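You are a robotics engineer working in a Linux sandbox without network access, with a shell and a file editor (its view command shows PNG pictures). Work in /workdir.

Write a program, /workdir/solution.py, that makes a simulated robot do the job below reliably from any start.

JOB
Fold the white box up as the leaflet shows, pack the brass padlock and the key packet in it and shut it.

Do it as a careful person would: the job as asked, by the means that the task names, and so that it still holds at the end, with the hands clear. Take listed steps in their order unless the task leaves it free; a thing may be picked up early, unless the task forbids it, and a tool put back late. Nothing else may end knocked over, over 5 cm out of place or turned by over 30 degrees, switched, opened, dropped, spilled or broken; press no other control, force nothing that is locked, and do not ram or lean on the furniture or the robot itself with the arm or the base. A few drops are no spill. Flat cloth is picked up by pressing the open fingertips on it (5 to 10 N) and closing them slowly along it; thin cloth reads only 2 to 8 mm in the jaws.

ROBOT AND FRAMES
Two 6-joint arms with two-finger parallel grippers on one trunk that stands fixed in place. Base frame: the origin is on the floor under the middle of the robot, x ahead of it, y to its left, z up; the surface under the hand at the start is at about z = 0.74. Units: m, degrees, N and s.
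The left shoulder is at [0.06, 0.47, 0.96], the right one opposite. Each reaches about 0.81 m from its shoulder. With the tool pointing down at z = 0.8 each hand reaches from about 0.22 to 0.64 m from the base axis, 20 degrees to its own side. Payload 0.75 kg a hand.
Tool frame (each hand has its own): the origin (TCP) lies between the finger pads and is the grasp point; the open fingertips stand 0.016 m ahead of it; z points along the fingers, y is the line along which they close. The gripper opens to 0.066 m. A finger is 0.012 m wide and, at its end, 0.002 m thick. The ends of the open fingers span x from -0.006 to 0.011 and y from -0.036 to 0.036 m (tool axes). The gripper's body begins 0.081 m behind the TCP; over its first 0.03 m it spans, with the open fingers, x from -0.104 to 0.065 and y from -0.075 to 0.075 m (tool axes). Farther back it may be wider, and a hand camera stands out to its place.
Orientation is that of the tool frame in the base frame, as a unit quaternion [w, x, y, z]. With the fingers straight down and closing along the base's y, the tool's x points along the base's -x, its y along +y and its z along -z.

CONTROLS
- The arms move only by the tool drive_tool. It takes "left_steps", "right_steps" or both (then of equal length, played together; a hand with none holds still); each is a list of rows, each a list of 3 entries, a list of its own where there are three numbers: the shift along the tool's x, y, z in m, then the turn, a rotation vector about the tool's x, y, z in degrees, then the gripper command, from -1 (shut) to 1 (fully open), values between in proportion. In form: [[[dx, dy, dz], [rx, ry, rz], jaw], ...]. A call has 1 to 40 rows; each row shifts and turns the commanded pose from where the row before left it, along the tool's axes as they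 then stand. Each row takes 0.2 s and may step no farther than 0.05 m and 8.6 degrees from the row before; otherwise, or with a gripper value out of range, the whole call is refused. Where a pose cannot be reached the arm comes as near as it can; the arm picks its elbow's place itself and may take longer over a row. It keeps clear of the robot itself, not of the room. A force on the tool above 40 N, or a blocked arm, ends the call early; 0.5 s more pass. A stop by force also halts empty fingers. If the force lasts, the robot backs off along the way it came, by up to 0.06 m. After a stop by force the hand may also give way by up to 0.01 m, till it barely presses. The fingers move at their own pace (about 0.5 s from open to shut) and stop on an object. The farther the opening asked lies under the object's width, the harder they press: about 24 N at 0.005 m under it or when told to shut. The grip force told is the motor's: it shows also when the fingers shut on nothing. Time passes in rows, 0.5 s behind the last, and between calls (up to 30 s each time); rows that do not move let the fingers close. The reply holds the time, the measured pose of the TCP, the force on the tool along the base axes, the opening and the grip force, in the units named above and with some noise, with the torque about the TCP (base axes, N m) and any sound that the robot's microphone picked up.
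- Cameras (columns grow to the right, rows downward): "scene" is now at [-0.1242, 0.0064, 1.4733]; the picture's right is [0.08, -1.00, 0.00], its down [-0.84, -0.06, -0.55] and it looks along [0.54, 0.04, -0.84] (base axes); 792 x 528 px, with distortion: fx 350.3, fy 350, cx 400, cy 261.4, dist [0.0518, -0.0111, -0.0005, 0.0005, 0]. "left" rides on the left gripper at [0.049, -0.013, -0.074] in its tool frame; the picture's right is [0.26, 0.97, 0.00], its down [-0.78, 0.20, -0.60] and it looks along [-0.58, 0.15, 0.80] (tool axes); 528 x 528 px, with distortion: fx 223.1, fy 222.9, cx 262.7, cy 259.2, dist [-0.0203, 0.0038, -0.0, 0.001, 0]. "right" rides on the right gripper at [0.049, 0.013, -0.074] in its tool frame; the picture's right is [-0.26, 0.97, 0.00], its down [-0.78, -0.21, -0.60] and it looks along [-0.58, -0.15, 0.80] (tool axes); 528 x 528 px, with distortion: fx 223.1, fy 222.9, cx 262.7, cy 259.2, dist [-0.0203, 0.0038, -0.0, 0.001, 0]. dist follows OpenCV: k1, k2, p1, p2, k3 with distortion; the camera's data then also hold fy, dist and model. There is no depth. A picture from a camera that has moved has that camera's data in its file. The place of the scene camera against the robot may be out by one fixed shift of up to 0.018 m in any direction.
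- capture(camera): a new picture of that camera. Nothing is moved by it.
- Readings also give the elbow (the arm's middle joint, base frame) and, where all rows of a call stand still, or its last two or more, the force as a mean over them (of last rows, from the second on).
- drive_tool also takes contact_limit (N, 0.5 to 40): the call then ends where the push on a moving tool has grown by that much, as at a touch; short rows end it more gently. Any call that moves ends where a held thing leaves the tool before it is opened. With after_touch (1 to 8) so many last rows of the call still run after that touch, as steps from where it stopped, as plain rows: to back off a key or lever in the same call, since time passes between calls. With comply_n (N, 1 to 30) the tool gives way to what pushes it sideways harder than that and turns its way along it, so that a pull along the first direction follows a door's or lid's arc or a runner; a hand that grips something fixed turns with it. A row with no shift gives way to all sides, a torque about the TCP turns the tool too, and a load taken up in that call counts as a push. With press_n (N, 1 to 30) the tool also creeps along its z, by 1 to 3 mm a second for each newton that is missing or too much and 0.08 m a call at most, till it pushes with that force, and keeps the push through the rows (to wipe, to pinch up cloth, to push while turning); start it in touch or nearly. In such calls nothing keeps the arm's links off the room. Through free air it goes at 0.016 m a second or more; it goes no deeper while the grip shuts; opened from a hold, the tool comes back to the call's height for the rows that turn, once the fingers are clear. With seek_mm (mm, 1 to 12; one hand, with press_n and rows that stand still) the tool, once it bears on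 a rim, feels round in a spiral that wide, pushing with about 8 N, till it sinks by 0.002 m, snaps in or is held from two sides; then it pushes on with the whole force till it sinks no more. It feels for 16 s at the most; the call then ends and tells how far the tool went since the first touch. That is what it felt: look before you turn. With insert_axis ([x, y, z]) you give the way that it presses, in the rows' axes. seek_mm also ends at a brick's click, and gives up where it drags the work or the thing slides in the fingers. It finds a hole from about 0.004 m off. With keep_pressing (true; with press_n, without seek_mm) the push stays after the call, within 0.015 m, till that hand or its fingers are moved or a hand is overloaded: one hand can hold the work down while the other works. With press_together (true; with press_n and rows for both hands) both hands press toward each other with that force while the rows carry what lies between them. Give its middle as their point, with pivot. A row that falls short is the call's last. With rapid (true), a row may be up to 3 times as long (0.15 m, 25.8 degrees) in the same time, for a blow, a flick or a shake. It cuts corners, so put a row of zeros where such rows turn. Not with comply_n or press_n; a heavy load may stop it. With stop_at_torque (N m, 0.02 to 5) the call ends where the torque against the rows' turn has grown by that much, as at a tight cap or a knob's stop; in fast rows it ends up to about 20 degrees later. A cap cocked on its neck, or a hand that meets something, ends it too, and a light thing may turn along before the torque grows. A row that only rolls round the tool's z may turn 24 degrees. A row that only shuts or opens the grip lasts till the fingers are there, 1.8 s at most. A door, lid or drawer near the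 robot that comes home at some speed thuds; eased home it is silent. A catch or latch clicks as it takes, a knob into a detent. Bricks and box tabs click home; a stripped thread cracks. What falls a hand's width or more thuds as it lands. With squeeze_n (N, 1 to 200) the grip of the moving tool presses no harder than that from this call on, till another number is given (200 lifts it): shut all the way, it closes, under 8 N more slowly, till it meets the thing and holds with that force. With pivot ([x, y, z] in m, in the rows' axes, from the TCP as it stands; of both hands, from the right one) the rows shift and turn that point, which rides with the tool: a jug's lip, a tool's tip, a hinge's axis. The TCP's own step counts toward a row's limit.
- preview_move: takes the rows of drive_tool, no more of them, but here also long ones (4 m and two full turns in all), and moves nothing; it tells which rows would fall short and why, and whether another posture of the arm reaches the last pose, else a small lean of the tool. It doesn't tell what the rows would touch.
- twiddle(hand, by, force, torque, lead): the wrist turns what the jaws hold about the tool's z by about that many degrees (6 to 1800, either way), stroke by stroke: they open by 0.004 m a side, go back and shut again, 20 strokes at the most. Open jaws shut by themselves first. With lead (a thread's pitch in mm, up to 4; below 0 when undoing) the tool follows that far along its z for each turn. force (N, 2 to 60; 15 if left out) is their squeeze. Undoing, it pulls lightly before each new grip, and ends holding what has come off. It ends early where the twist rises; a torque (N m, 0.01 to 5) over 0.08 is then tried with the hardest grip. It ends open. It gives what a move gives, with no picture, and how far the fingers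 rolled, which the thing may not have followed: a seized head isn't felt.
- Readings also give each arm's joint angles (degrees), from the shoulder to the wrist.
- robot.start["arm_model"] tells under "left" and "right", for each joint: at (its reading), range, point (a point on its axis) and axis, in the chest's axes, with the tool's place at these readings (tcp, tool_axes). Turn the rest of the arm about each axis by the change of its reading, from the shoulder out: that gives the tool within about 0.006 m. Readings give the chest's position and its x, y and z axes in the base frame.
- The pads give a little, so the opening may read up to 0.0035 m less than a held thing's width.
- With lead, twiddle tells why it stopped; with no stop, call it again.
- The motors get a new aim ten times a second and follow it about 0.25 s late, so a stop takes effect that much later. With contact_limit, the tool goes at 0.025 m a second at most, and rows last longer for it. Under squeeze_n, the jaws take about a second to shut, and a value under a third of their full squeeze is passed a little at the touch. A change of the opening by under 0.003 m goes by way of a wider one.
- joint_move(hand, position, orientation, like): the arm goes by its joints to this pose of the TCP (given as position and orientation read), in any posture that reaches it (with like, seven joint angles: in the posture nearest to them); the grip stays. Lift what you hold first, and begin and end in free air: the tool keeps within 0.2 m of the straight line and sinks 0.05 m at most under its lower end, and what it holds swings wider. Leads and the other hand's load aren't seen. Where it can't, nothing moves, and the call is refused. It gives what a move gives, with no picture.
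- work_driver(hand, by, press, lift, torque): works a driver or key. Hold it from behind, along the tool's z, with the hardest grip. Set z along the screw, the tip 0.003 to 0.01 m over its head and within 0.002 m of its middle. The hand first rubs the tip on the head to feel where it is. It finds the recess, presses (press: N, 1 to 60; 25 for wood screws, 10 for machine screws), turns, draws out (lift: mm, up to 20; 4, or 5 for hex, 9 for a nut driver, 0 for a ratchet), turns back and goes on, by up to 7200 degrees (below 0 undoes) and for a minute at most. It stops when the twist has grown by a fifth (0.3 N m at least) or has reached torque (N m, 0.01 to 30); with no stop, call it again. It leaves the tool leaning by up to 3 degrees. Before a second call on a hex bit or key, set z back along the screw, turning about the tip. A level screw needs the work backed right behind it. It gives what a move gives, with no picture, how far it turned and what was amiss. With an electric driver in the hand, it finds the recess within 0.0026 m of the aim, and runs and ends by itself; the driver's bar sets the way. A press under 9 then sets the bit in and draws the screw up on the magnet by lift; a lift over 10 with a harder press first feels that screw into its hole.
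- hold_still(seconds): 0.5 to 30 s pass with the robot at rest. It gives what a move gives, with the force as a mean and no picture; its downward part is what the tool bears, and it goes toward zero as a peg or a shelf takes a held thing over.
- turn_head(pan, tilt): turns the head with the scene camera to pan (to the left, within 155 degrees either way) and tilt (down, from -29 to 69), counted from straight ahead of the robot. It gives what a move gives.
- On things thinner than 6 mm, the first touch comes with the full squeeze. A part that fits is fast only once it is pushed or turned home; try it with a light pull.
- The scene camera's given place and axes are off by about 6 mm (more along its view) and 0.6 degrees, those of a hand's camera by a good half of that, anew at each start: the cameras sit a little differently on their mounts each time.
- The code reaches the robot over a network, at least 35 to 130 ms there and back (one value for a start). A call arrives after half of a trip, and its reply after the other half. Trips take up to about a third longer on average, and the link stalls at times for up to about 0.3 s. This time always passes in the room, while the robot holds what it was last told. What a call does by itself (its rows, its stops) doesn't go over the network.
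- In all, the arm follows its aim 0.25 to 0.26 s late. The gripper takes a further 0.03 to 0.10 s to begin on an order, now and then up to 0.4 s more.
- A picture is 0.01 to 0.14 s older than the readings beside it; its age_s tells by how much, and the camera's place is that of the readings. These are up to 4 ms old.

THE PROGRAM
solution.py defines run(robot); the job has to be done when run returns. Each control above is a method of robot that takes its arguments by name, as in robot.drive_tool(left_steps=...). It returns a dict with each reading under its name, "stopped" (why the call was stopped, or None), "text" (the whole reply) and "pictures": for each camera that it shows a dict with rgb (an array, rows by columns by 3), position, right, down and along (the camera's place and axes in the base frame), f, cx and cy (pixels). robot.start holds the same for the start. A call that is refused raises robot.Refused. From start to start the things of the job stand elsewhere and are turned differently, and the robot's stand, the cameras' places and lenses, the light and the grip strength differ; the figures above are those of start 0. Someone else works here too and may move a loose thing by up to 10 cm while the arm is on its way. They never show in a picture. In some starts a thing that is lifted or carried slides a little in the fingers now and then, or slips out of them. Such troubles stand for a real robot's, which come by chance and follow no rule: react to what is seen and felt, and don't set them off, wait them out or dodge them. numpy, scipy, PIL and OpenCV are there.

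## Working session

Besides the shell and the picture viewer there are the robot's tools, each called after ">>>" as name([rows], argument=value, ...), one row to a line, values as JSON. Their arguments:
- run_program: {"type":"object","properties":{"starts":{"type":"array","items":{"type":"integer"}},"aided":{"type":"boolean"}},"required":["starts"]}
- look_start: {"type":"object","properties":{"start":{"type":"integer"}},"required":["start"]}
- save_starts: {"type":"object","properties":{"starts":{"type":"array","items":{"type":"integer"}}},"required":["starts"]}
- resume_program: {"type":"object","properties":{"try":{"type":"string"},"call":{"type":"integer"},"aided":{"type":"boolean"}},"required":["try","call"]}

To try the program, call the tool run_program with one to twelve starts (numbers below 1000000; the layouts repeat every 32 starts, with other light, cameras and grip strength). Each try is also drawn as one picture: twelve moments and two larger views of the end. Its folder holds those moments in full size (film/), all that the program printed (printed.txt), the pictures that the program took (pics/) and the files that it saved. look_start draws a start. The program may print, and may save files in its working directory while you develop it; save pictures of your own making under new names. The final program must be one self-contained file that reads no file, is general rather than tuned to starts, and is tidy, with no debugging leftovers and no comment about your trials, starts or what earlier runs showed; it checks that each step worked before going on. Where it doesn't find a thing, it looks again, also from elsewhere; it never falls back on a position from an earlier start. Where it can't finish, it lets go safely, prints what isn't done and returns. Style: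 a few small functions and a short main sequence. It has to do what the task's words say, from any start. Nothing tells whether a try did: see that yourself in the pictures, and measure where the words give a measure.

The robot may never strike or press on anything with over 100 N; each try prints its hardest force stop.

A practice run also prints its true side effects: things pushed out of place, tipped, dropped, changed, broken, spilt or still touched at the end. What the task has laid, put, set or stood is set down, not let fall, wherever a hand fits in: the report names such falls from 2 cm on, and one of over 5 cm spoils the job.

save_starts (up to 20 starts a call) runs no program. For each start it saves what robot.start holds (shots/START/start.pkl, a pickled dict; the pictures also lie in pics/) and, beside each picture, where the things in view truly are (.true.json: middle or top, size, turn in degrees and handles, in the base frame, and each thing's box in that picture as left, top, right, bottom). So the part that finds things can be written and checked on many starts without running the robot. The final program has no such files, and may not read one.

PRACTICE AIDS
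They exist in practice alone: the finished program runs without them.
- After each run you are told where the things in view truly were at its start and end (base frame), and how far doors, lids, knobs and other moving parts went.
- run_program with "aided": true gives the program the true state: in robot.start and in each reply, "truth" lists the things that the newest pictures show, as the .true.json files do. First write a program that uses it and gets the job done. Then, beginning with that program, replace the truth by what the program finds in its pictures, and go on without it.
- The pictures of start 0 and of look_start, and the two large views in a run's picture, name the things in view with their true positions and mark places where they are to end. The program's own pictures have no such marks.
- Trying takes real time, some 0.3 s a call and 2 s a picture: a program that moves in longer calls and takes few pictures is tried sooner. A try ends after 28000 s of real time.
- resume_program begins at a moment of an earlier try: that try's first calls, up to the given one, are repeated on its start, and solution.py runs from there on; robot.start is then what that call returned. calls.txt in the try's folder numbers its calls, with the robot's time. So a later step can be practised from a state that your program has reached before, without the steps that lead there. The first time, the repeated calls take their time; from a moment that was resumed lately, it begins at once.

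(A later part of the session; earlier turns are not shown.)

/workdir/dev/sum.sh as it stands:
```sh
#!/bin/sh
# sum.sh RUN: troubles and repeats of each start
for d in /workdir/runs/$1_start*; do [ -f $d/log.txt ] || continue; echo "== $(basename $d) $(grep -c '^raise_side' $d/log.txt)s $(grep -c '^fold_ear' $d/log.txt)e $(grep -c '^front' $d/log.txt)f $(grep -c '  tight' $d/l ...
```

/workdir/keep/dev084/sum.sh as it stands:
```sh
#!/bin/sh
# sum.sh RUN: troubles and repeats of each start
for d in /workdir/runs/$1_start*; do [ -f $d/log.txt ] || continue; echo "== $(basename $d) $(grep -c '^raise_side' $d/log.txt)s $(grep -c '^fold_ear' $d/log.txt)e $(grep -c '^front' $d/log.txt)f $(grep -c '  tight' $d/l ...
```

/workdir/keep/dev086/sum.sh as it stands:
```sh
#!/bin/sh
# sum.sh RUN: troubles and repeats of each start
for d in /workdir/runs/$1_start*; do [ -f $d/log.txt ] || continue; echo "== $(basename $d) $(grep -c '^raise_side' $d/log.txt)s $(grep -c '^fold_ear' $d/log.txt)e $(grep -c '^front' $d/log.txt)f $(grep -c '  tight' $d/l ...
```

>>> run_program(starts=[120,121,122,124,127,81,106,65], aided=true)

```text
start 120: the program ran to its end; ended at 790 s after 425 calls; force stops 0; side effects: none; picture: runs/102_start120/film.png
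truly, at the start (base frame, m): white box middle [0.402, -0.167, 0.741], turned -166.0 degrees; brass padlock middle [0.406, 0.044, 0.748], turned -169.0 degrees; white box inside top [0.402, -0.168, 0.743], turned -166.0 degrees; key packet middle [0.564, 0.034, 0.748], turned 105.0 degrees; white box back wall middle [0.425, -0.262, 0.741], turned to -0.0 degrees (shut 90.0, open 0.0); white box right back ear middle [0.315, -0.288, 0.741], turned to 0.0 degrees (shut 90.0, open 0.0); white box right side middle [0.292, -0.193, 0.741], turned to -0.0 degrees (shut 90.0, open 0.0); white box lid middle [0.447, -0.353, 0.741], turned to 0.0 degrees (shut 90.0, open 0.0); white box right lid wing middle [0.348, -0.38, 0.741], turned to 0.0 degrees (shut 90.0, open 0.0); white box inner wall middle [0.365, -0.013, 0.741], turned to -0.0 degrees (shut 90.0, open 0.0); white box left back ear middle [0.535, -0.235, 0.741], turned to 0.0 degrees (shut 90.0, open 0.0); white box wall top middle [0.372, -0.042, 0.741], turned to -0.0 degrees (shut 90.0, open 0.0); white box left side middle [0.512, -0.14, 0.741], turned to -0.0 degrees (shut 90.0, open 0.0); white box left lid wing middle [0.547, -0.332, 0.741], turned to 0.0 degrees (shut 90.0, open 0.0); white box front wall middle [0.379, -0.071, 0.741], turned to -0.0 degrees (shut 90.0, open 0.0); white box right front ear middle [0.269, -0.098, 0.741], turned to -0.0 degrees (shut 90.0, open 0.0)
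truly, at the end (base frame, m): lever key middle [0.366, 0.477, 0.781], turned -90.0 degrees; deadbolt middle [0.364, 0.643, 0.749], turned -86.0 degrees; lock cover middle [0.463, 0.613, 0.747], turned -93.0 degrees; keyhole curtain middle [0.426, 0.722, 0.749], turned -65.0 degrees; yellow screwdriver middle [0.563, 0.648, 0.755], turned -88.0 degrees; white box wall top middle [0.39, 0.105, 0.794], turned to 93.9 degrees (shut 90.0, open 0.0); white box front wall middle [0.39, 0.108, 0.768], turned to 89.5 degrees (shut 90.0, open 0.0); white box inner wall middle [0.39, 0.101, 0.768], turned to 85.3 degrees (shut 90.0, open 0.0)
truly, parts that move: white box back wall turns from 90 (shut) to 0 (open) degrees: -0 at the start, -0.6 to 90.5 on the way, 87.8 at the end; white box right back ear turns from 90 (shut) to 0 (open) degrees: 0 at the start, -48.2 to 160.4 on the way, 89.5 at the end; white box right side turns from 90 (shut) to 0 (open) degrees: -0 at the start, -0 to 152.7 on the way, 90.9 at the end; white box lid turns from 90 (shut) to 0 (open) degrees: 0 at the start, -0.6 to 94.5 on the way, 94.5 at the end; white box right lid wing turns from 90 (shut) to 0 (open) degrees: 0 at the start, 0 to 159.6 on the way, 93.2 at the end; white box inner wall turns from 90 (shut) to 0 (open) degrees: -0 at the start, -0.1 to 109.8 on the way, 85.3 at the end; white box left back ear turns from 90 (shut) to 0 (open) degrees: 0 at the start, -42.1 to 159.6 on the way, 89.5 at the end; white box wall top turns from 90 (shut) to 0 (open) degrees: -0 at the start, -0.1 to 94.8 on the way, 93.9 at the end
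END t790 box 390 36 180  R=91 L=91 rf=90 lf=90 rb=90 lb=90 F=90 T=94 I=85 B=88 lid=94 rw=93 lw=96 flap=85

start 121: the program ran to its end; ended at 795 s after 421 calls; force stops 0; side effects: none; picture: runs/102_start121/film.png
truly, at the start (base frame, m): white box middle [0.483, -0.154, 0.741], turned 171.0 degrees; brass padlock middle [0.364, 0.105, 0.748], turned -178.0 degrees; white box inside top [0.483, -0.156, 0.743], turned 171.0 degrees; key packet middle [0.477, 0.213, 0.748], turned 158.0 degrees; white box right side middle [0.371, -0.137, 0.741], turned to -0.0 degrees (shut 90.0, open 0.0); white box right back ear middle [0.357, -0.233, 0.741], turned to 0.0 degrees (shut 90.0, open 0.0); white box right front ear middle [0.386, -0.04, 0.741], turned to -0.0 degrees (shut 90.0, open 0.0); white box inner wall middle [0.507, 0.002, 0.741], turned to -0.0 degrees (shut 90.0, open 0.0); white box right lid wing middle [0.353, -0.331, 0.741], turned to 0.0 degrees (shut 90.0, open 0.0); white box back wall middle [0.468, -0.251, 0.741], turned to -0.0 degrees (shut 90.0, open 0.0); white box wall top middle [0.503, -0.027, 0.741], turned to -0.0 degrees (shut 90.0, open 0.0); white box front wall middle [0.498, -0.057, 0.741], turned to -0.0 degrees (shut 90.0, open 0.0); white box lid middle [0.454, -0.343, 0.741], turned to -0.0 degrees (shut 90.0, open 0.0); white box left side middle [0.595, -0.171, 0.741], turned to -0.0 degrees (shut 90.0, open 0.0); white box left back ear middle [0.58, -0.268, 0.741], turned to 0.0 degrees (shut 90.0, open 0.0); lever key middle [0.416, 0.527, 0.781], turned -90.0 degrees
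truly, at the end (base frame, m): white box middle [0.383, -0.033, 0.742], turned -179.0 degrees; brass padlock middle [0.368, 0.265, 0.748], turned -89.0 degrees; white box inside top [0.383, -0.035, 0.743], turned -179.0 degrees; key packet middle [0.472, 0.263, 0.748], turned 178.0 degrees; white box left back ear middle [0.442, -0.105, 0.769], turned to 81.4 degrees (shut 90.0, open 0.0); white box inner wall middle [0.381, 0.117, 0.773], turned to 2.4 degrees (shut 90.0, open 0.0); white box left front ear middle [0.44, 0.037, 0.769], turned to 88.5 degrees (shut 90.0, open 0.0); white box wall top middle [0.381, 0.093, 0.757], turned to 17.2 degrees (shut 90.0, open 0.0); white box right back ear middle [0.325, -0.105, 0.769], turned to 83.3 degrees (shut 90.0, open 0.0); white box front wall middle [0.382, 0.064, 0.748], turned to 14.8 degrees (shut 90.0, open 0.0); white box back wall middle [0.384, -0.131, 0.742], turned to 0.0 degrees (shut 90.0, open 0.0); white box right front ear middle [0.324, 0.033, 0.769], turned to 92.0 degrees (shut 90.0, open 0.0); white box left side middle [0.47, -0.032, 0.768], turned to 87.6 degrees (shut 90.0, open 0.0); white box lid middle [0.385, -0.224, 0.742], turned to -0.0 degrees (shut 90.0, open 0.0); white box right side middle [0.295, -0.034, 0.768], turned to 87.4 degrees (shut 90.0, open 0.0); white box left lid wing middle [0.487, -0.226, 0.742], turned to 0.1 degrees (shut 90.0, open 0.0)
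truly, parts that move: white box right side turns from 90 (shut) to 0 (open) degrees: -0 at the start, -0 to 156.7 on the way, 87.4 at the end; white box right back ear turns from 90 (shut) to 0 (open) degrees: 0 at the start, -61.1 to 160.2 on the way, 83.3 at the end; white box right front ear turns from 90 (shut) to 0 (open) degrees: -0 at the start, -65 to 160 on the way, 92 at the end; white box inner wall turns from 90 (shut) to 0 (open) degrees: -0 at the start, -0.8 to 15.4 on the way, 2.4 at the end; white box right lid wing turns from 90 (shut) to 0 (open) degrees: 0 at the start, 0 to 0 on the way, 0 at the end; white box back wall turns from 90 (shut) to 0 (open) degrees: -0 at the start, -0.6 to 0.4 on the way, 0 at the end; white box wall top turns from 90 (shut) to 0 (open) degrees: -0 at the start, -0.9 to 38.4 on the way, 17.2 at the end; white box front wall turns from 90 (shut) to 0 (open) degrees: -0 at the start, -0.1 to 38 on the way, 14.8 at the end
FAILED the front wall's tabs would not click home t795 box 383 -33 181  R=87 L=88 rf=92 lf=88 rb=83 lb=81 F=15 T=17 I=2

start 122: the program ran to its end; ended at 702 s after 373 calls; force stops 0; side effects: none; picture: runs/102_start122/film.png
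truly, at the start (base frame, m): white box middle [0.427, -0.089, 0.741], turned 155.0 degrees; brass padlock middle [0.387, 0.133, 0.748], turned 107.0 degrees; white box inside top [0.427, -0.09, 0.743], turned 155.0 degrees; key packet middle [0.561, 0.283, 0.748], turned -144.0 degrees; white box right back ear middle [0.283, -0.129, 0.741], turned to 0.0 degrees (shut 90.0, open 0.0); white box right side middle [0.325, -0.041, 0.741], turned to -0.0 degrees (shut 90.0, open 0.0); white box back wall middle [0.385, -0.178, 0.741], turned to -0.0 degrees (shut 90.0, open 0.0); white box right lid wing middle [0.252, -0.221, 0.741], turned to 0.0 degrees (shut 90.0, open 0.0); white box lid middle [0.346, -0.262, 0.741], turned to -0.0 degrees (shut 90.0, open 0.0); white box right front ear middle [0.367, 0.048, 0.741], turned to -0.0 degrees (shut 90.0, open 0.0); white box front wall middle [0.469, 0.0, 0.741], turned to -0.0 degrees (shut 90.0, open 0.0); white box left back ear middle [0.488, -0.225, 0.741], turned to 0.0 degrees (shut 90.0, open 0.0); white box left side middle [0.53, -0.137, 0.741], turned to -0.0 degrees (shut 90.0, open 0.0); white box wall top middle [0.482, 0.027, 0.741], turned to -0.0 degrees (shut 90.0, open 0.0); white box left lid wing middle [0.436, -0.308, 0.741], turned to 0.0 degrees (shut 90.0, open 0.0); white box inner wall middle [0.495, 0.054, 0.741], turned to -0.0 degrees (shut 90.0, open 0.0)
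truly, at the end (base frame, m): lever key middle [0.416, 0.577, 0.781], turned -90.0 degrees; deadbolt middle [0.414, 0.743, 0.749], turned -86.0 degrees; lock cover middle [0.513, 0.713, 0.747], turned -93.0 degrees; white box wall top middle [0.406, 0.11, 0.794], turned to 94.1 degrees (shut 90.0, open 0.0); white box front wall middle [0.406, 0.114, 0.768], turned to 89.5 degrees (shut 90.0, open 0.0)
truly, parts that move: white box right back ear turns from 90 (shut) to 0 (open) degrees: 0 at the start, -62.7 to 160.5 on the way, 89.5 at the end; white box right side turns from 90 (shut) to 0 (open) degrees: -0 at the start, -0 to 156 on the way, 90 at the end; white box back wall turns from 90 (shut) to 0 (open) degrees: -0 at the start, -0.8 to 90.5 on the way, 87.7 at the end; white box right lid wing turns from 90 (shut) to 0 (open) degrees: 0 at the start, 0 to 160.6 on the way, 93.4 at the end; white box lid turns from 90 (shut) to 0 (open) degrees: -0 at the start, -0.4 to 93.6 on the way, 93.6 at the end; white box right front ear turns from 90 (shut) to 0 (open) degrees: -0 at the start, -58.5 to 158.5 on the way, 89.6 at the end; white box front wall turns from 90 (shut) to 0 (open) degrees: -0 at the start, -0.1 to 90.4 on the way, 89.5 at the end; white box left back ear turns from 90 (shut) to 0 (open) degrees: 0 at the start, -37.4 to 159.9 on the way, 89.5 at the end
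END t702 box 406 42 180  R=90 L=90 rf=90 lf=90 rb=90 lb=90 F=90 T=94 I=85 B=88 lid=94 rw=93 lw=95 flap=86

start 124: the program ran to its end; ended at 710 s after 375 calls; force stops 0; side effects: none; picture: runs/102_start124/film.png
truly, at the start (base frame, m): white box middle [0.458, -0.101, 0.741], turned 145.0 degrees; brass padlock middle [0.375, 0.15, 0.748], turned 142.0 degrees; white box inside top [0.457, -0.103, 0.743], turned 145.0 degrees; key packet middle [0.563, 0.188, 0.748], turned -142.0 degrees; white box right back ear middle [0.309, -0.116, 0.741], turned to 0.0 degrees (shut 90.0, open 0.0); white box right lid wing middle [0.263, -0.202, 0.741], turned to 0.0 degrees (shut 90.0, open 0.0); white box back wall middle [0.401, -0.182, 0.741], turned to -0.0 degrees (shut 90.0, open 0.0); white box lid middle [0.348, -0.258, 0.741], turned to -0.0 degrees (shut 90.0, open 0.0); white box right side middle [0.365, -0.036, 0.741], turned to -0.0 degrees (shut 90.0, open 0.0); deadbolt middle [0.414, 0.693, 0.749], turned -86.0 degrees; white box lid flap middle [0.297, -0.331, 0.741], turned to 0.0 degrees (shut 90.0, open 0.0); lever key middle [0.416, 0.527, 0.781], turned -90.0 degrees; white box left back ear middle [0.494, -0.246, 0.741], turned to 0.0 degrees (shut 90.0, open 0.0); keyhole curtain middle [0.476, 0.772, 0.749], turned -65.0 degrees; white box left lid wing middle [0.43, -0.319, 0.741], turned to 0.0 degrees (shut 90.0, open 0.0); white box right front ear middle [0.421, 0.043, 0.741], turned to -0.0 degrees (shut 90.0, open 0.0)
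truly, at the end (base frame, m): lever key middle [0.416, 0.527, 0.781], turned -90.0 degrees; deadbolt middle [0.414, 0.693, 0.749], turned -86.0 degrees; lock cover middle [0.513, 0.663, 0.747], turned -93.0 degrees; keyhole curtain middle [0.476, 0.772, 0.749], turned -65.0 degrees; white box wall top middle [0.407, 0.104, 0.794], turned to 93.9 degrees (shut 90.0, open 0.0); white box front wall middle [0.407, 0.107, 0.768], turned to 89.5 degrees (shut 90.0, open 0.0)
truly, parts that move: white box right back ear turns from 90 (shut) to 0 (open) degrees: 0 at the start, -68 to 161.9 on the way, 89.5 at the end; white box right lid wing turns from 90 (shut) to 0 (open) degrees: 0 at the start, 0 to 160.1 on the way, 93.1 at the end; white box back wall turns from 90 (shut) to 0 (open) degrees: -0 at the start, -0.8 to 90.5 on the way, 87.7 at the end; white box lid turns from 90 (shut) to 0 (open) degrees: -0 at the start, -0.7 to 93.2 on the way, 93.2 at the end; white box right side turns from 90 (shut) to 0 (open) degrees: -0 at the start, -0 to 157.8 on the way, 90.3 at the end; white box lid flap turns from 90 (shut) to 0 (open) degrees: 0 at the start, -0.1 to 114.1 on the way, 86.6 at the end; white box left back ear turns from 90 (shut) to 0 (open) degrees: 0 at the start, -38.4 to 162.7 on the way, 89.5 at the end; white box left lid wing turns from 90 (shut) to 0 (open) degrees: 0 at the start, 0 to 161.5 on the way, 93.9 at the end
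END t710 box 407 35 180  R=90 L=90 rf=90 lf=90 rb=90 lb=90 F=90 T=94 I=85 B=88 lid=93 rw=93 lw=94 flap=87

start 127: the program ran to its end; ended at 718 s after 379 calls; force stops 0; side effects: none; picture: runs/102_start127/film.png
truly, at the start (base frame, m): white box middle [0.387, 0.004, 0.741], turned 163.0 degrees; brass padlock middle [0.308, 0.218, 0.748], turned -47.0 degrees; white box inside top [0.387, 0.002, 0.743], turned 163.0 degrees; key packet middle [0.538, 0.212, 0.748], turned -152.0 degrees; white box back wall middle [0.358, -0.09, 0.741], turned to -0.0 degrees (shut 90.0, open 0.0); white box right back ear middle [0.25, -0.056, 0.741], turned to 0.0 degrees (shut 90.0, open 0.0); white box right side middle [0.279, 0.037, 0.741], turned to -0.0 degrees (shut 90.0, open 0.0); white box lid middle [0.331, -0.179, 0.741], turned to 0.0 degrees (shut 90.0, open 0.0); white box left back ear middle [0.466, -0.123, 0.741], turned to 0.0 degrees (shut 90.0, open 0.0); white box right lid wing middle [0.232, -0.152, 0.741], turned to 0.0 degrees (shut 90.0, open 0.0); white box left side middle [0.495, -0.03, 0.741], turned to -0.0 degrees (shut 90.0, open 0.0); white box front wall middle [0.416, 0.098, 0.741], turned to -0.0 degrees (shut 90.0, open 0.0); white box left lid wing middle [0.427, -0.212, 0.741], turned to 0.0 degrees (shut 90.0, open 0.0); white box right front ear middle [0.308, 0.13, 0.741], turned to -0.0 degrees (shut 90.0, open 0.0); white box wall top middle [0.425, 0.126, 0.741], turned to -0.0 degrees (shut 90.0, open 0.0); white box left front ear middle [0.524, 0.064, 0.741], turned to -0.0 degrees (shut 90.0, open 0.0)
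truly, at the end (base frame, m): lever key middle [0.316, 0.527, 0.781], turned -90.0 degrees; lock cover middle [0.413, 0.663, 0.747], turned -93.0 degrees; deadbolt middle [0.314, 0.693, 0.749], turned -86.0 degrees; keyhole curtain middle [0.376, 0.772, 0.749], turned -65.0 degrees; yellow screwdriver middle [0.513, 0.698, 0.755], turned -88.0 degrees; white box wall top middle [0.383, 0.109, 0.794], turned to 93.2 degrees (shut 90.0, open 0.0); white box front wall middle [0.383, 0.112, 0.768], turned to 89.5 degrees (shut 90.0, open 0.0); white box inner wall middle [0.383, 0.105, 0.768], turned to 86.0 degrees (shut 90.0, open 0.0)
truly, parts that move: white box back wall turns from 90 (shut) to 0 (open) degrees: -0 at the start, -0.4 to 90.5 on the way, 87.7 at the end; white box right back ear turns from 90 (shut) to 0 (open) degrees: 0 at the start, -72.9 to 160.6 on the way, 89.5 at the end; white box right side turns from 90 (shut) to 0 (open) degrees: -0 at the start, -0 to 159.3 on the way, 89.9 at the end; white box lid turns from 90 (shut) to 0 (open) degrees: 0 at the start, -0.5 to 93.9 on the way, 93.9 at the end; white box left back ear turns from 90 (shut) to 0 (open) degrees: 0 at the start, -41.2 to 160.4 on the way, 89.5 at the end; white box right lid wing turns from 90 (shut) to 0 (open) degrees: 0 at the start, 0 to 159.9 on the way, 93.4 at the end; white box left side turns from 90 (shut) to 0 (open) degrees: -0 at the start, -0 to 151.6 on the way, 90.1 at the end; white box front wall turns from 90 (shut) to 0 (open) degrees: -0 at the start, -0.1 to 90.5 on the way, 89.5 at the end
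END t718 box 383 40 180  R=90 L=90 rf=90 lf=90 rb=90 lb=90 F=90 T=93 I=86 B=88 lid=94 rw=93 lw=96 flap=86

start 81: the program ran to its end; ended at 759 s after 407 calls; force stops 0; side effects: none; picture: runs/102_start81/film.png
truly, at the start (base frame, m): white box middle [0.418, -0.183, 0.741], turned 177.0 degrees; brass padlock middle [0.689, 0.159, 0.748], turned -19.0 degrees; white box inside top [0.418, -0.184, 0.743], turned 177.0 degrees; key packet middle [0.468, 0.24, 0.748], turned 75.0 degrees; white box right side middle [0.305, -0.178, 0.741], turned to -0.0 degrees (shut 90.0, open 0.0); white box right front ear middle [0.31, -0.08, 0.741], turned to -0.0 degrees (shut 90.0, open 0.0); white box front wall middle [0.423, -0.085, 0.741], turned to -0.0 degrees (shut 90.0, open 0.0); white box right back ear middle [0.301, -0.275, 0.741], turned to 0.0 degrees (shut 90.0, open 0.0); white box wall top middle [0.424, -0.055, 0.741], turned to -0.0 degrees (shut 90.0, open 0.0); white box inner wall middle [0.426, -0.025, 0.741], turned to -0.0 degrees (shut 90.0, open 0.0); white box back wall middle [0.414, -0.281, 0.741], turned to -0.0 degrees (shut 90.0, open 0.0); white box left side middle [0.531, -0.188, 0.741], turned to -0.0 degrees (shut 90.0, open 0.0); white box left front ear middle [0.536, -0.09, 0.741], turned to -0.0 degrees (shut 90.0, open 0.0); white box right lid wing middle [0.308, -0.372, 0.741], turned to 0.0 degrees (shut 90.0, open 0.0); white box lid middle [0.41, -0.374, 0.741], turned to -0.0 degrees (shut 90.0, open 0.0); white box left back ear middle [0.527, -0.285, 0.741], turned to 0.0 degrees (shut 90.0, open 0.0)
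truly, at the end (base frame, m): lever key middle [0.416, 0.577, 0.781], turned -90.0 degrees; deadbolt middle [0.414, 0.743, 0.749], turned -86.0 degrees; lock cover middle [0.513, 0.713, 0.747], turned -93.0 degrees; white box wall top middle [0.411, 0.098, 0.794], turned to 91.3 degrees (shut 90.0, open 0.0)
truly, parts that move: white box right side turns from 90 (shut) to 0 (open) degrees: -0 at the start, -0 to 156.4 on the way, 90.1 at the end; white box right front ear turns from 90 (shut) to 0 (open) degrees: -0 at the start, -63.3 to 159.7 on the way, 89.6 at the end; white box front wall turns from 90 (shut) to 0 (open) degrees: -0 at the start, -0.1 to 90.5 on the way, 89.5 at the end; white box right back ear turns from 90 (shut) to 0 (open) degrees: 0 at the start, -62.9 to 161.2 on the way, 89.5 at the end; white box wall top turns from 90 (shut) to 0 (open) degrees: -0 at the start, -0 to 93.1 on the way, 91.3 at the end; white box inner wall turns from 90 (shut) to 0 (open) degrees: -0 at the start, -0 to 109.9 on the way, 87.9 at the end; white box back wall turns from 90 (shut) to 0 (open) degrees: -0 at the start, -0.4 to 90.5 on the way, 87.7 at the end; white box left side turns from 90 (shut) to 0 (open) degrees: -0 at the start, -0 to 150.2 on the way, 90 at the end
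END t759 box 408 29 178  R=90 L=90 rf=90 lf=90 rb=90 lb=90 F=90 T=91 I=88 B=88 lid=94 rw=94 lw=94 flap=86

start 106: the program ran to its end; ended at 802 s after 413 calls; force stops 0; side effects: none; picture: runs/102_start106/film.png
truly, at the start (base frame, m): white box middle [0.364, -0.126, 0.741], turned -17.0 degrees; brass padlock middle [0.559, 0.128, 0.748], turned -108.0 degrees; white box inside top [0.364, -0.125, 0.743], turned -17.0 degrees; key packet middle [0.355, 0.209, 0.748], turned 56.0 degrees; white box left side middle [0.255, -0.094, 0.741], turned to -0.0 degrees (shut 90.0, open 0.0); white box front wall middle [0.335, -0.22, 0.741], turned to -0.0 degrees (shut 90.0, open 0.0); white box left front ear middle [0.227, -0.187, 0.741], turned to -0.0 degrees (shut 90.0, open 0.0); white box wall top middle [0.326, -0.249, 0.741], turned to -0.0 degrees (shut 90.0, open 0.0); white box back wall middle [0.392, -0.032, 0.741], turned to -0.0 degrees (shut 90.0, open 0.0); white box inner wall middle [0.318, -0.277, 0.741], turned to -0.0 degrees (shut 90.0, open 0.0); white box left back ear middle [0.284, 0.0, 0.741], turned to 0.0 degrees (shut 90.0, open 0.0); white box right side middle [0.472, -0.159, 0.741], turned to -0.0 degrees (shut 90.0, open 0.0); white box right front ear middle [0.443, -0.253, 0.741], turned to -0.0 degrees (shut 90.0, open 0.0); white box left lid wing middle [0.323, 0.089, 0.741], turned to 0.0 degrees (shut 90.0, open 0.0); white box right back ear middle [0.5, -0.066, 0.741], turned to 0.0 degrees (shut 90.0, open 0.0); white box lid flap middle [0.445, 0.141, 0.741], turned to 0.0 degrees (shut 90.0, open 0.0)
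truly, at the end (base frame, m): lever key middle [0.316, 0.527, 0.781], turned -90.0 degrees; cover screw middle [0.313, 0.583, 0.765], turned 90.0 degrees; lock cover middle [0.413, 0.663, 0.747], turned -93.0 degrees; deadbolt middle [0.314, 0.693, 0.749], turned -86.0 degrees; keyhole curtain middle [0.376, 0.772, 0.749], turned -65.0 degrees; yellow screwdriver middle [0.513, 0.698, 0.755], turned -88.0 degrees; white box wall top middle [0.387, -0.108, 0.794], turned to 93.5 degrees (shut 90.0, open 0.0); white box front wall middle [0.387, -0.111, 0.768], turned to 89.5 degrees (shut 90.0, open 0.0)
truly, parts that move: white box left side turns from 90 (shut) to 0 (open) degrees: -0 at the start, -0 to 156.8 on the way, 90.2 at the end; white box front wall turns from 90 (shut) to 0 (open) degrees: -0 at the start, -0.1 to 90.5 on the way, 89.5 at the end; white box left front ear turns from 90 (shut) to 0 (open) degrees: -0 at the start, -62.4 to 159.6 on the way, 89.6 at the end; white box wall top turns from 90 (shut) to 0 (open) degrees: -0 at the start, -0 to 94.2 on the way, 93.5 at the end; white box back wall turns from 90 (shut) to 0 (open) degrees: -0 at the start, -0.4 to 90.5 on the way, 87.7 at the end; white box inner wall turns from 90 (shut) to 0 (open) degrees: -0 at the start, -0 to 109.5 on the way, 85.7 at the end; white box left back ear turns from 90 (shut) to 0 (open) degrees: 0 at the start, -65 to 158.8 on the way, 89.5 at the end; white box right side turns from 90 (shut) to 0 (open) degrees: -0 at the start, -0 to 158.1 on the way, 90.5 at the end
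END t802 box 387 -39 0  R=90 L=90 rf=90 lf=90 rb=90 lb=90 F=90 T=94 I=86 B=88 lid=94 rw=95 lw=93 flap=86

start 65: the program ran to its end; ended at 803 s after 441 calls; force stops 1, the hardest at 45 N; side effects: none; picture: runs/102_start65/film.png
truly, at the start (base frame, m): white box middle [0.422, -0.064, 0.741], turned 173.0 degrees; brass padlock middle [0.492, 0.198, 0.748], turned 16.0 degrees; white box inside top [0.422, -0.066, 0.743], turned 173.0 degrees; key packet middle [0.41, 0.217, 0.748], turned 3.0 degrees; white box right side middle [0.31, -0.051, 0.741], turned to -0.0 degrees (shut 90.0, open 0.0); white box right back ear middle [0.298, -0.148, 0.741], turned to 0.0 degrees (shut 90.0, open 0.0); white box back wall middle [0.411, -0.162, 0.741], turned to -0.0 degrees (shut 90.0, open 0.0); white box inner wall middle [0.441, 0.092, 0.741], turned to -0.0 degrees (shut 90.0, open 0.0); white box right front ear middle [0.322, 0.046, 0.741], turned to -0.0 degrees (shut 90.0, open 0.0); white box wall top middle [0.438, 0.063, 0.741], turned to -0.0 degrees (shut 90.0, open 0.0); white box front wall middle [0.434, 0.033, 0.741], turned to -0.0 degrees (shut 90.0, open 0.0); white box right lid wing middle [0.298, -0.245, 0.741], turned to 0.0 degrees (shut 90.0, open 0.0); white box lid middle [0.399, -0.254, 0.741], turned to 0.0 degrees (shut 90.0, open 0.0); white box left side middle [0.535, -0.078, 0.741], turned to -0.0 degrees (shut 90.0, open 0.0); white box left back ear middle [0.523, -0.175, 0.741], turned to 0.0 degrees (shut 90.0, open 0.0); white box left front ear middle [0.546, 0.019, 0.741], turned to -0.0 degrees (shut 90.0, open 0.0)
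truly, at the end (base frame, m): lever key middle [0.365, 0.577, 0.781], turned -90.0 degrees; lock cover middle [0.463, 0.713, 0.747], turned -93.0 degrees; deadbolt middle [0.364, 0.743, 0.749], turned -86.0 degrees; white box wall top middle [0.391, 0.105, 0.795], turned to 89.1 degrees (shut 90.0, open 0.0); keyhole curtain middle [0.426, 0.822, 0.749], turned -65.0 degrees; white box front wall middle [0.391, 0.108, 0.768], turned to 89.5 degrees (shut 90.0, open 0.0); white box inner wall middle [0.391, 0.101, 0.768], turned to 90.1 degrees (shut 90.0, open 0.0); yellow screwdriver middle [0.563, 0.748, 0.755], turned -88.0 degrees
truly, parts that move: white box right side turns from 90 (shut) to 0 (open) degrees: -0 at the start, -0 to 156.8 on the way, 89.7 at the end; white box right back ear turns from 90 (shut) to 0 (open) degrees: 0 at the start, -62.5 to 163.9 on the way, 89.5 at the end; white box back wall turns from 90 (shut) to 0 (open) degrees: -0 at the start, -1 to 90.5 on the way, 87.7 at the end; white box inner wall turns from 90 (shut) to 0 (open) degrees: -0 at the start, -0 to 110.8 on the way, 90.1 at the end; white box right front ear turns from 90 (shut) to 0 (open) degrees: -0 at the start, -65.2 to 159.7 on the way, 89.6 at the end; white box wall top turns from 90 (shut) to 0 (open) degrees: -0 at the start, -0 to 89.3 on the way, 89.1 at the end; white box front wall turns from 90 (shut) to 0 (open) degrees: -0 at the start, -0.1 to 91.2 on the way, 89.5 at the end; white box right lid wing turns from 90 (shut) to 0 (open) degrees: 0 at the start, 0 to 159.9 on the way, 93.2 at the end
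END t803 box 393 37 181  R=90 L=89 rf=90 lf=90 rb=90 lb=90 F=90 T=89 I=90 B=88 lid=93 rw=93 lw=94 flap=86
```

```bash
cd /workdir && dev/sum.sh 102 | head -120
```

```text
== 102_start106 2s 4e 1f 1t 2w 2fl 1l 1sh 0rh
END t802 box 387 -39 0  R=90 L=90 rf=90 lf=90 rb=90 lb=90 F=90 T=94 I=86 B=88 lid=94 rw=95 lw=93 flap=86
== 102_start120 2s 4e 1f 2t 2w 2fl 1l 1sh 9rh
  TROUBLE fetch the jaws did not get the thing t683 box 388 32 181  -
END t790 box 390 36 180  R=91 L=91 rf=90 lf=90 rb=90 lb=90 F=90 T=94 I=85 B=88 lid=94 rw=93 lw=96 flap=85
== 102_start121 2s 4e 6f 1t 0w 0fl 0l 0sh 4rh
  TROUBLE roll_front a flap would not lift t486 box 392 -23 178  F=24.1 T=27.4 I=7.3
  TROUBLE roll_front a flap would not lift t551 box 386 -25 178  F=29.2 T=26.9 I=6.9
  TROUBLE roll_front a flap would not lift t627 box 393 -28 180  F=31.0 T=26.5 I=6.9
  TROUBLE roll_front a flap would not lift t702 box 390 -25 180  F=29.8 T=26.2 I=6.5
  TROUBLE roll_front a flap would not lift t777 box 392 -26 181  F=29.4 T=25.9 I=6.5
FAILED the front wall's tabs would not click home t795 box 383 -33 181  R=87 L=88 rf=92 lf=88 rb=83 lb=81 F=15 T=17 I=2 
== 102_start122 2s 4e 1f 1t 2w 2fl 1l 1sh 2rh
END t702 box 406 42 180  R=90 L=90 rf=90 lf=90 rb=90 lb=90 F=90 T=94 I=85 B=88 lid=94 rw=93 lw=95 flap=86
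== 102_start124 2s 4e 1f 1t 2w 2fl 1l 1sh 0rh
END t710 box 407 35 180  R=90 L=90 rf=90 lf=90 rb=90 lb=90 F=90 T=94 I=85 B=88 lid=93 rw=93 lw=94 flap=87
== 102_start127 2s 4e 1f 1t 2w 2fl 1l 1sh 0rh
END t718 box 383 40 180  R=90 L=90 rf=90 lf=90 rb=90 lb=90 F=90 T=93 I=86 B=88 lid=94 rw=93 lw=96 flap=86
== 102_start65 2s 5e 2f 1t 2w 2fl 1l 1sh 2rh
  ! 297.1 left hand out of reach, approached as far as the arm can: row 3 (row 3: the arm would meet the robot's body; s
  TROUBLE fold_ear the arms were stopped: out of reach t297 box 382 -26 182  -
  ! 420.7 stopped in row 13 (left hand): the force on the tool passed its limit at 45 N (the readings are from after the
  TROUBLE roll_front the arms were stopped: stopped in row 13 (left hand): the force on the tool passed its lim t421 box 387 -31 180  rf=113 lf=113 F=91 T=76
  ! 701.5 stopped in row 9 (left hand): the held thing left the tool; the commanded pose is now the measured one
  TROUBLE fetch the arms were stopped: stopped in row 9 (left hand): the held thing left the tool; the com t702 box 391 33 182  -
END t803 box 393 37 181  R=90 L=89 rf=90 lf=90 rb=90 lb=90 F=90 T=89 I=90 B=88 lid=93 rw=93 lw=94 flap=86
== 102_start81 2s 4e 1f 2t 2w 2fl 1l 1sh 5rh
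END t759 box 408 29 178  R=90 L=90 rf=90 lf=90 rb=90 lb=90 F=90 T=91 I=88 B=88 lid=94 rw=94 lw=94 flap=86
```

```bash
cd /workdir && wc -l dev/*.py && cat dev/job.py
```

```text
     2 dev/all.py
   224 dev/bench.py
   129 dev/box.py
    11 dev/build.py
     1 dev/calib.py
     1 dev/calib_old.py
     8 dev/cam.py
   316 dev/core.py
   270 dev/core5.py
    80 dev/dbg.py
    59 dev/dbg5.py
    82 dev/dbg8.py
    24 dev/e1.py
    13 dev/e10.py
    29 dev/e11.py
    25 dev/e12.py
    30 dev/e13.py
    23 dev/e2.py
    25 dev/e3.py
    18 dev/e4.py
    23 dev/e5.py
    25 dev/e6.py
    28 dev/e7.py
    27 dev/e8.py
    33 dev/e9.py
   224 dev/eyes.py
    16 dev/f1.py
    24 dev/f2.py
    27 dev/f3.py
    25 dev/f4.py
    29 dev/f5.py
    27 dev/f6.py
    31 dev/f7.py
    33 dev/f8.py
    54 dev/f9.py
    14 dev/final.py
    20 dev/g1.py
    23 dev/h1.py
    36 dev/h2.py
     6 dev/h3.py
    15 dev/h4.py
    13 dev/h5.py
    14 dev/h6.py
     5 dev/head.py
    19 dev/i1.py
    15 dev/i2.py
    12 dev/j1.py
   162 dev/job.py
    27 dev/kin.py
    51 dev/lib0.py
    53 dev/lib1.py
   107 dev/lib2.py
   105 dev/mock.py
    17 dev/mont.py
    21 dev/offline.py
   557 dev/ops.py
   363 dev/ops5.py
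   224 dev/ops6.py
   327 dev/ops7.py
   328 dev/ops8.py
   100 dev/ops_old.py
     8 dev/state.py
     2 dev/sub.py
    12 dev/tips.py
    48 dev/vis0.py
     3 dev/x1.py
  4703 total


# ---------------------------------------------------------------- the job

def fetch(bench, arm, thing, place, yaw, goal, goal_yaws, high):
    """Carry a thing to the goal, unless a last look from over it shows that it has gone."""
    rims = bench.box.rims()
    here, _ = plan_carry(arm, place, yaw, goal, goal_yaws, rims)
    if strain(arm, [here]) > 0.85 and np.linalg.norm((place - SHOULDER[arm.name])[:2]) > 0.58:
        return rake(arm, place)
    travel((arm, here.shifted(Z * 0.075)))
    score, place, yaw = bench.close_view(arm).search(thing, place, 0.025, yaw + np.r_[-15:16:3, 75:106:3])
    found(thing, score, place, yaw)  #dbg
    if score > FOUND:
        here, there = plan_carry(arm, place, yaw, goal, goal_yaws, rims)
        travel((arm, here.shifted(Z * 0.03)), clear=0.05)
        carry(arm, here, there, high)


def put_aside(bench, thing, other):
    """Lay a thing clear of the folding, beyond the box's front. Out of that hand's reach, the other hands it over on the blank."""
    arm, across, first = bench.front_arm, bench.aside, max(0.29, bench.room.near + 0.05)
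    for _ in range(12):
        (place, yaw), taken = bench.find(thing), bench.find(other)[0]
        if abs(place @ arm.outward - across) < 0.02 and first - 0.02 < place[0] < first + 0.22:
            return
        bench.look_over()
        if place @ arm.outward > -0.06:
            spots = [x * X + across * arm.outward + TABLE * Z for x in first + np.arange(0, 0.21, 0.02)]
            goal = min(spots, key=lambda spot: abs(spot[0] - place[0]) + 9 * max(0, 0.11 - np.linalg.norm(spot - taken)) + 9 * max(0, 0.06 - abs(spot[0] - 0.39)))
            bench.attempt(fetch, bench, arm, thing, place, yaw, goal, (90, 270), 0.028)
        else:
            goal = min((bench.box(x, y, 3) for x in (-40, 0, 40) for y in (-140, 150, 180, 210)), key=lambda spot: np.linalg.norm(spot[:2] - (0.35, 0)))
            bench.attempt(fetch, bench, arm.other, thing, place, yaw, goal, (0, 180), 0.028)
    raise Trouble(f'the {thing.__name__} could not be laid aside')


def make_room(bench):
    put_aside(bench, padlock, packet)
    put_aside(bench, packet, padlock)
    bench.look()


def station(bench, edge=0):
    """From where to where ahead the box may stand for work on its near (-1) or far (1) edge, or on its ends."""
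    near, far = bench.room.near, bench.room.far
    if edge < 0:
        return max(0.395, near + 0.153) + np.array([0, 0.03])
    return min(max(0.395, near + (0.085 if edge else 0.11)), far - (0.18 if edge else 0.145)) - np.array([0.025, 0])


def middle(bench):
    """Where the box stands for the work that both hands do over it."""
    return *station(bench), 0.03 * bench.front_arm.outward[1]


def fold(bench, hoped, least, where, move, arm, *args):
    """Work on the first of these panels until it is seen to stay bent. Each time round a little less will do."""
    name = next(iter(hoped))
    for tries in range(5):
        bench.bring(*where)
        log(move.__name__, name)  #dbg
        guess = bench.box.bent(hoped if bench.attempt(move, arm, bench.box, *args) else {})
        bench.look(guess, *[guess.tipped()] * guess.raised(), loose=list(hoped))
        if bench.box.bends[name] >= least - 2 * tries:
            return
    raise Trouble(f'the panel {name} would not stay folded')


def edge_of(box, side):
    return np.sign(box.x[0] * side)


def fold_tray(bench):
    """The sides up, their ears in, and the front wall rolled over the ears."""
    box = bench.box
    across = -0.025 if bench.lid_arm.name == 'right' else min(0.025, bench.room.left - 0.31)
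    for side in sorted((1, -1), key=lambda side: abs(station(bench, edge_of(box, side))[0] - box.centre[0])):
        if bench.box.bends['side', side] > 80: continue  #dbg
        low, high = station(bench, edge_of(box, side))
        skew = bench.box.x[1] * side
        nearer = np.clip(1.5 * (high - 0.395) + 0.35 * skew, 0, 0.07) if edge_of(box, side) > 0 and skew < 0.25 else 0
        fold(bench, {('side', side): 90, ('ear', side, 1): -25, ('ear', side, -1): -25}, 86, (low, high, across - nearer), raise_side, bench.arms, side)
    for side, end in itertools.product((1, -1), repeat=2):
        if bench.box.bends['ear', side, end] > 80: continue  #dbg
        fold(bench, {('ear', side, end): 91}, 86, (*station(bench), across), fold_ear, bench.lid_arm if end > 0 else bench.front_arm, side, end)
    if bench.box.bends['front'] < 80:  #dbgif
        fold_front(bench, across)


def fold_front(bench, across):
    """The front wall is done when its tabs have been heard to click and it is seen to stay up."""
    names = ['front', 'top', 'inner']
    for _ in range(6):
        if bench.box.bends['front'] <= 80:
            bench.front_arm.clicks = 0
        bench.bring(*station(bench), across)
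        log('front')  #dbg
        bench.attempt(roll_front, bench.front_arm, bench.box)
        bench.look(*(bench.box.bent(dict(zip(names, bends))) for bends in ((90, 88, 92), (45, 40, 55), (0, 12, 6))), loose=names[:1])
        if bench.box.bends['front'] <= 80:
            bench.look(loose=names)
        elif bench.front_arm.clicks:
            bench.box = bench.box.bent({'top': 93, 'inner': 86})
            return
    raise Trouble('the front wall\'s tabs would not click home')


def fold_lid(bench):
    """The back wall up with the lid, for which the flap's edge is eased off the table, and then the wings and the flap in.

    The flap is left short of square, so that it presses on the front wall and keeps the lid shut."""
    arm, across = bench.lid_arm, min(0.12, bench.aside - 0.135) * bench.front_arm.outward[1]
    if bench.box.bends['flap'] < 14:  #dbgif
        fold(bench, {'flap': 20}, 15, (*station(bench), across * 0.7), ease_flap, arm)
    if bench.box.bends['back'] < 25:  #dbgif
        fold(bench, {'back': 37, 'lid': 3}, 28, (*station(bench), across * 0.7), raise_lid, arm)
    for side in sorted((1, -1), key=lambda side: -edge_of(bench.box, side)):
        if bench.box.bends['wing', side] > 80: continue  #dbg
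        fold(bench, {('wing', side): 94}, 90, (*station(bench, edge_of(bench.box, side)), across), crease_wing, arm, side)
    if bench.box.bends['flap'] < 50:  #dbgif
        fold(bench, {'flap': 60}, 54, middle(bench), bend_flap, arm)
    bench.bring(*middle(bench))


def pack(bench):
    """Lay in whichever thing is not yet seen in the box."""
    for _ in range(12):
        missing = [(thing, x) for thing, x in ((padlock, -32), (packet, 32)) if not bench.holds(thing)]
        if not missing:
            return
        thing, x = missing[0]
        bench.attempt(fetch, bench, bench.front_arm, thing, *bench.find(thing), bench.box(x, 0, 3), bench.box.yaw + np.array([0, 180]), 0.072)
        bench.look()
    raise Trouble(f'the {thing.__name__} could not be packed')


def shut(bench):
    """Shut the lid, and see that it stays down when both hands have let go."""
    names = ['back', 'lid', 'flap']
    for tries in range(5):
        log('shut')  #dbg
        if bench.box.bends['back'] + bench.box.bends['lid'] > 160:
            bench.attempt(press_lid, bench.front_arm, bench.box, 3 * tries)
        else:
            bench.bring(*middle(bench))
            bench.attempt(shut_lid, bench.lid_arm, bench.box)
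        bench.look(*(bench.box.bent(dict(zip(names, bends))) for bends in ((88, 92, 86), (48, 46, 60), (37, 2, 60))), loose=names[:2])
        if bench.box.bends['back'] > 82 and bench.box.bends['back'] + bench.box.bends['lid'] > 176 and not any(map(bench.holds, (padlock, packet))):
            return
    raise Trouble('the lid would not stay shut')


def job(bench):
    if not bench.box.standing():
        make_room(bench)
    fold_tray(bench)
    fold_lid(bench)
    if bench.box.bends['lid'] < 30:  #dbgif
        pack(bench)
    shut(bench)
    bench.park()
```

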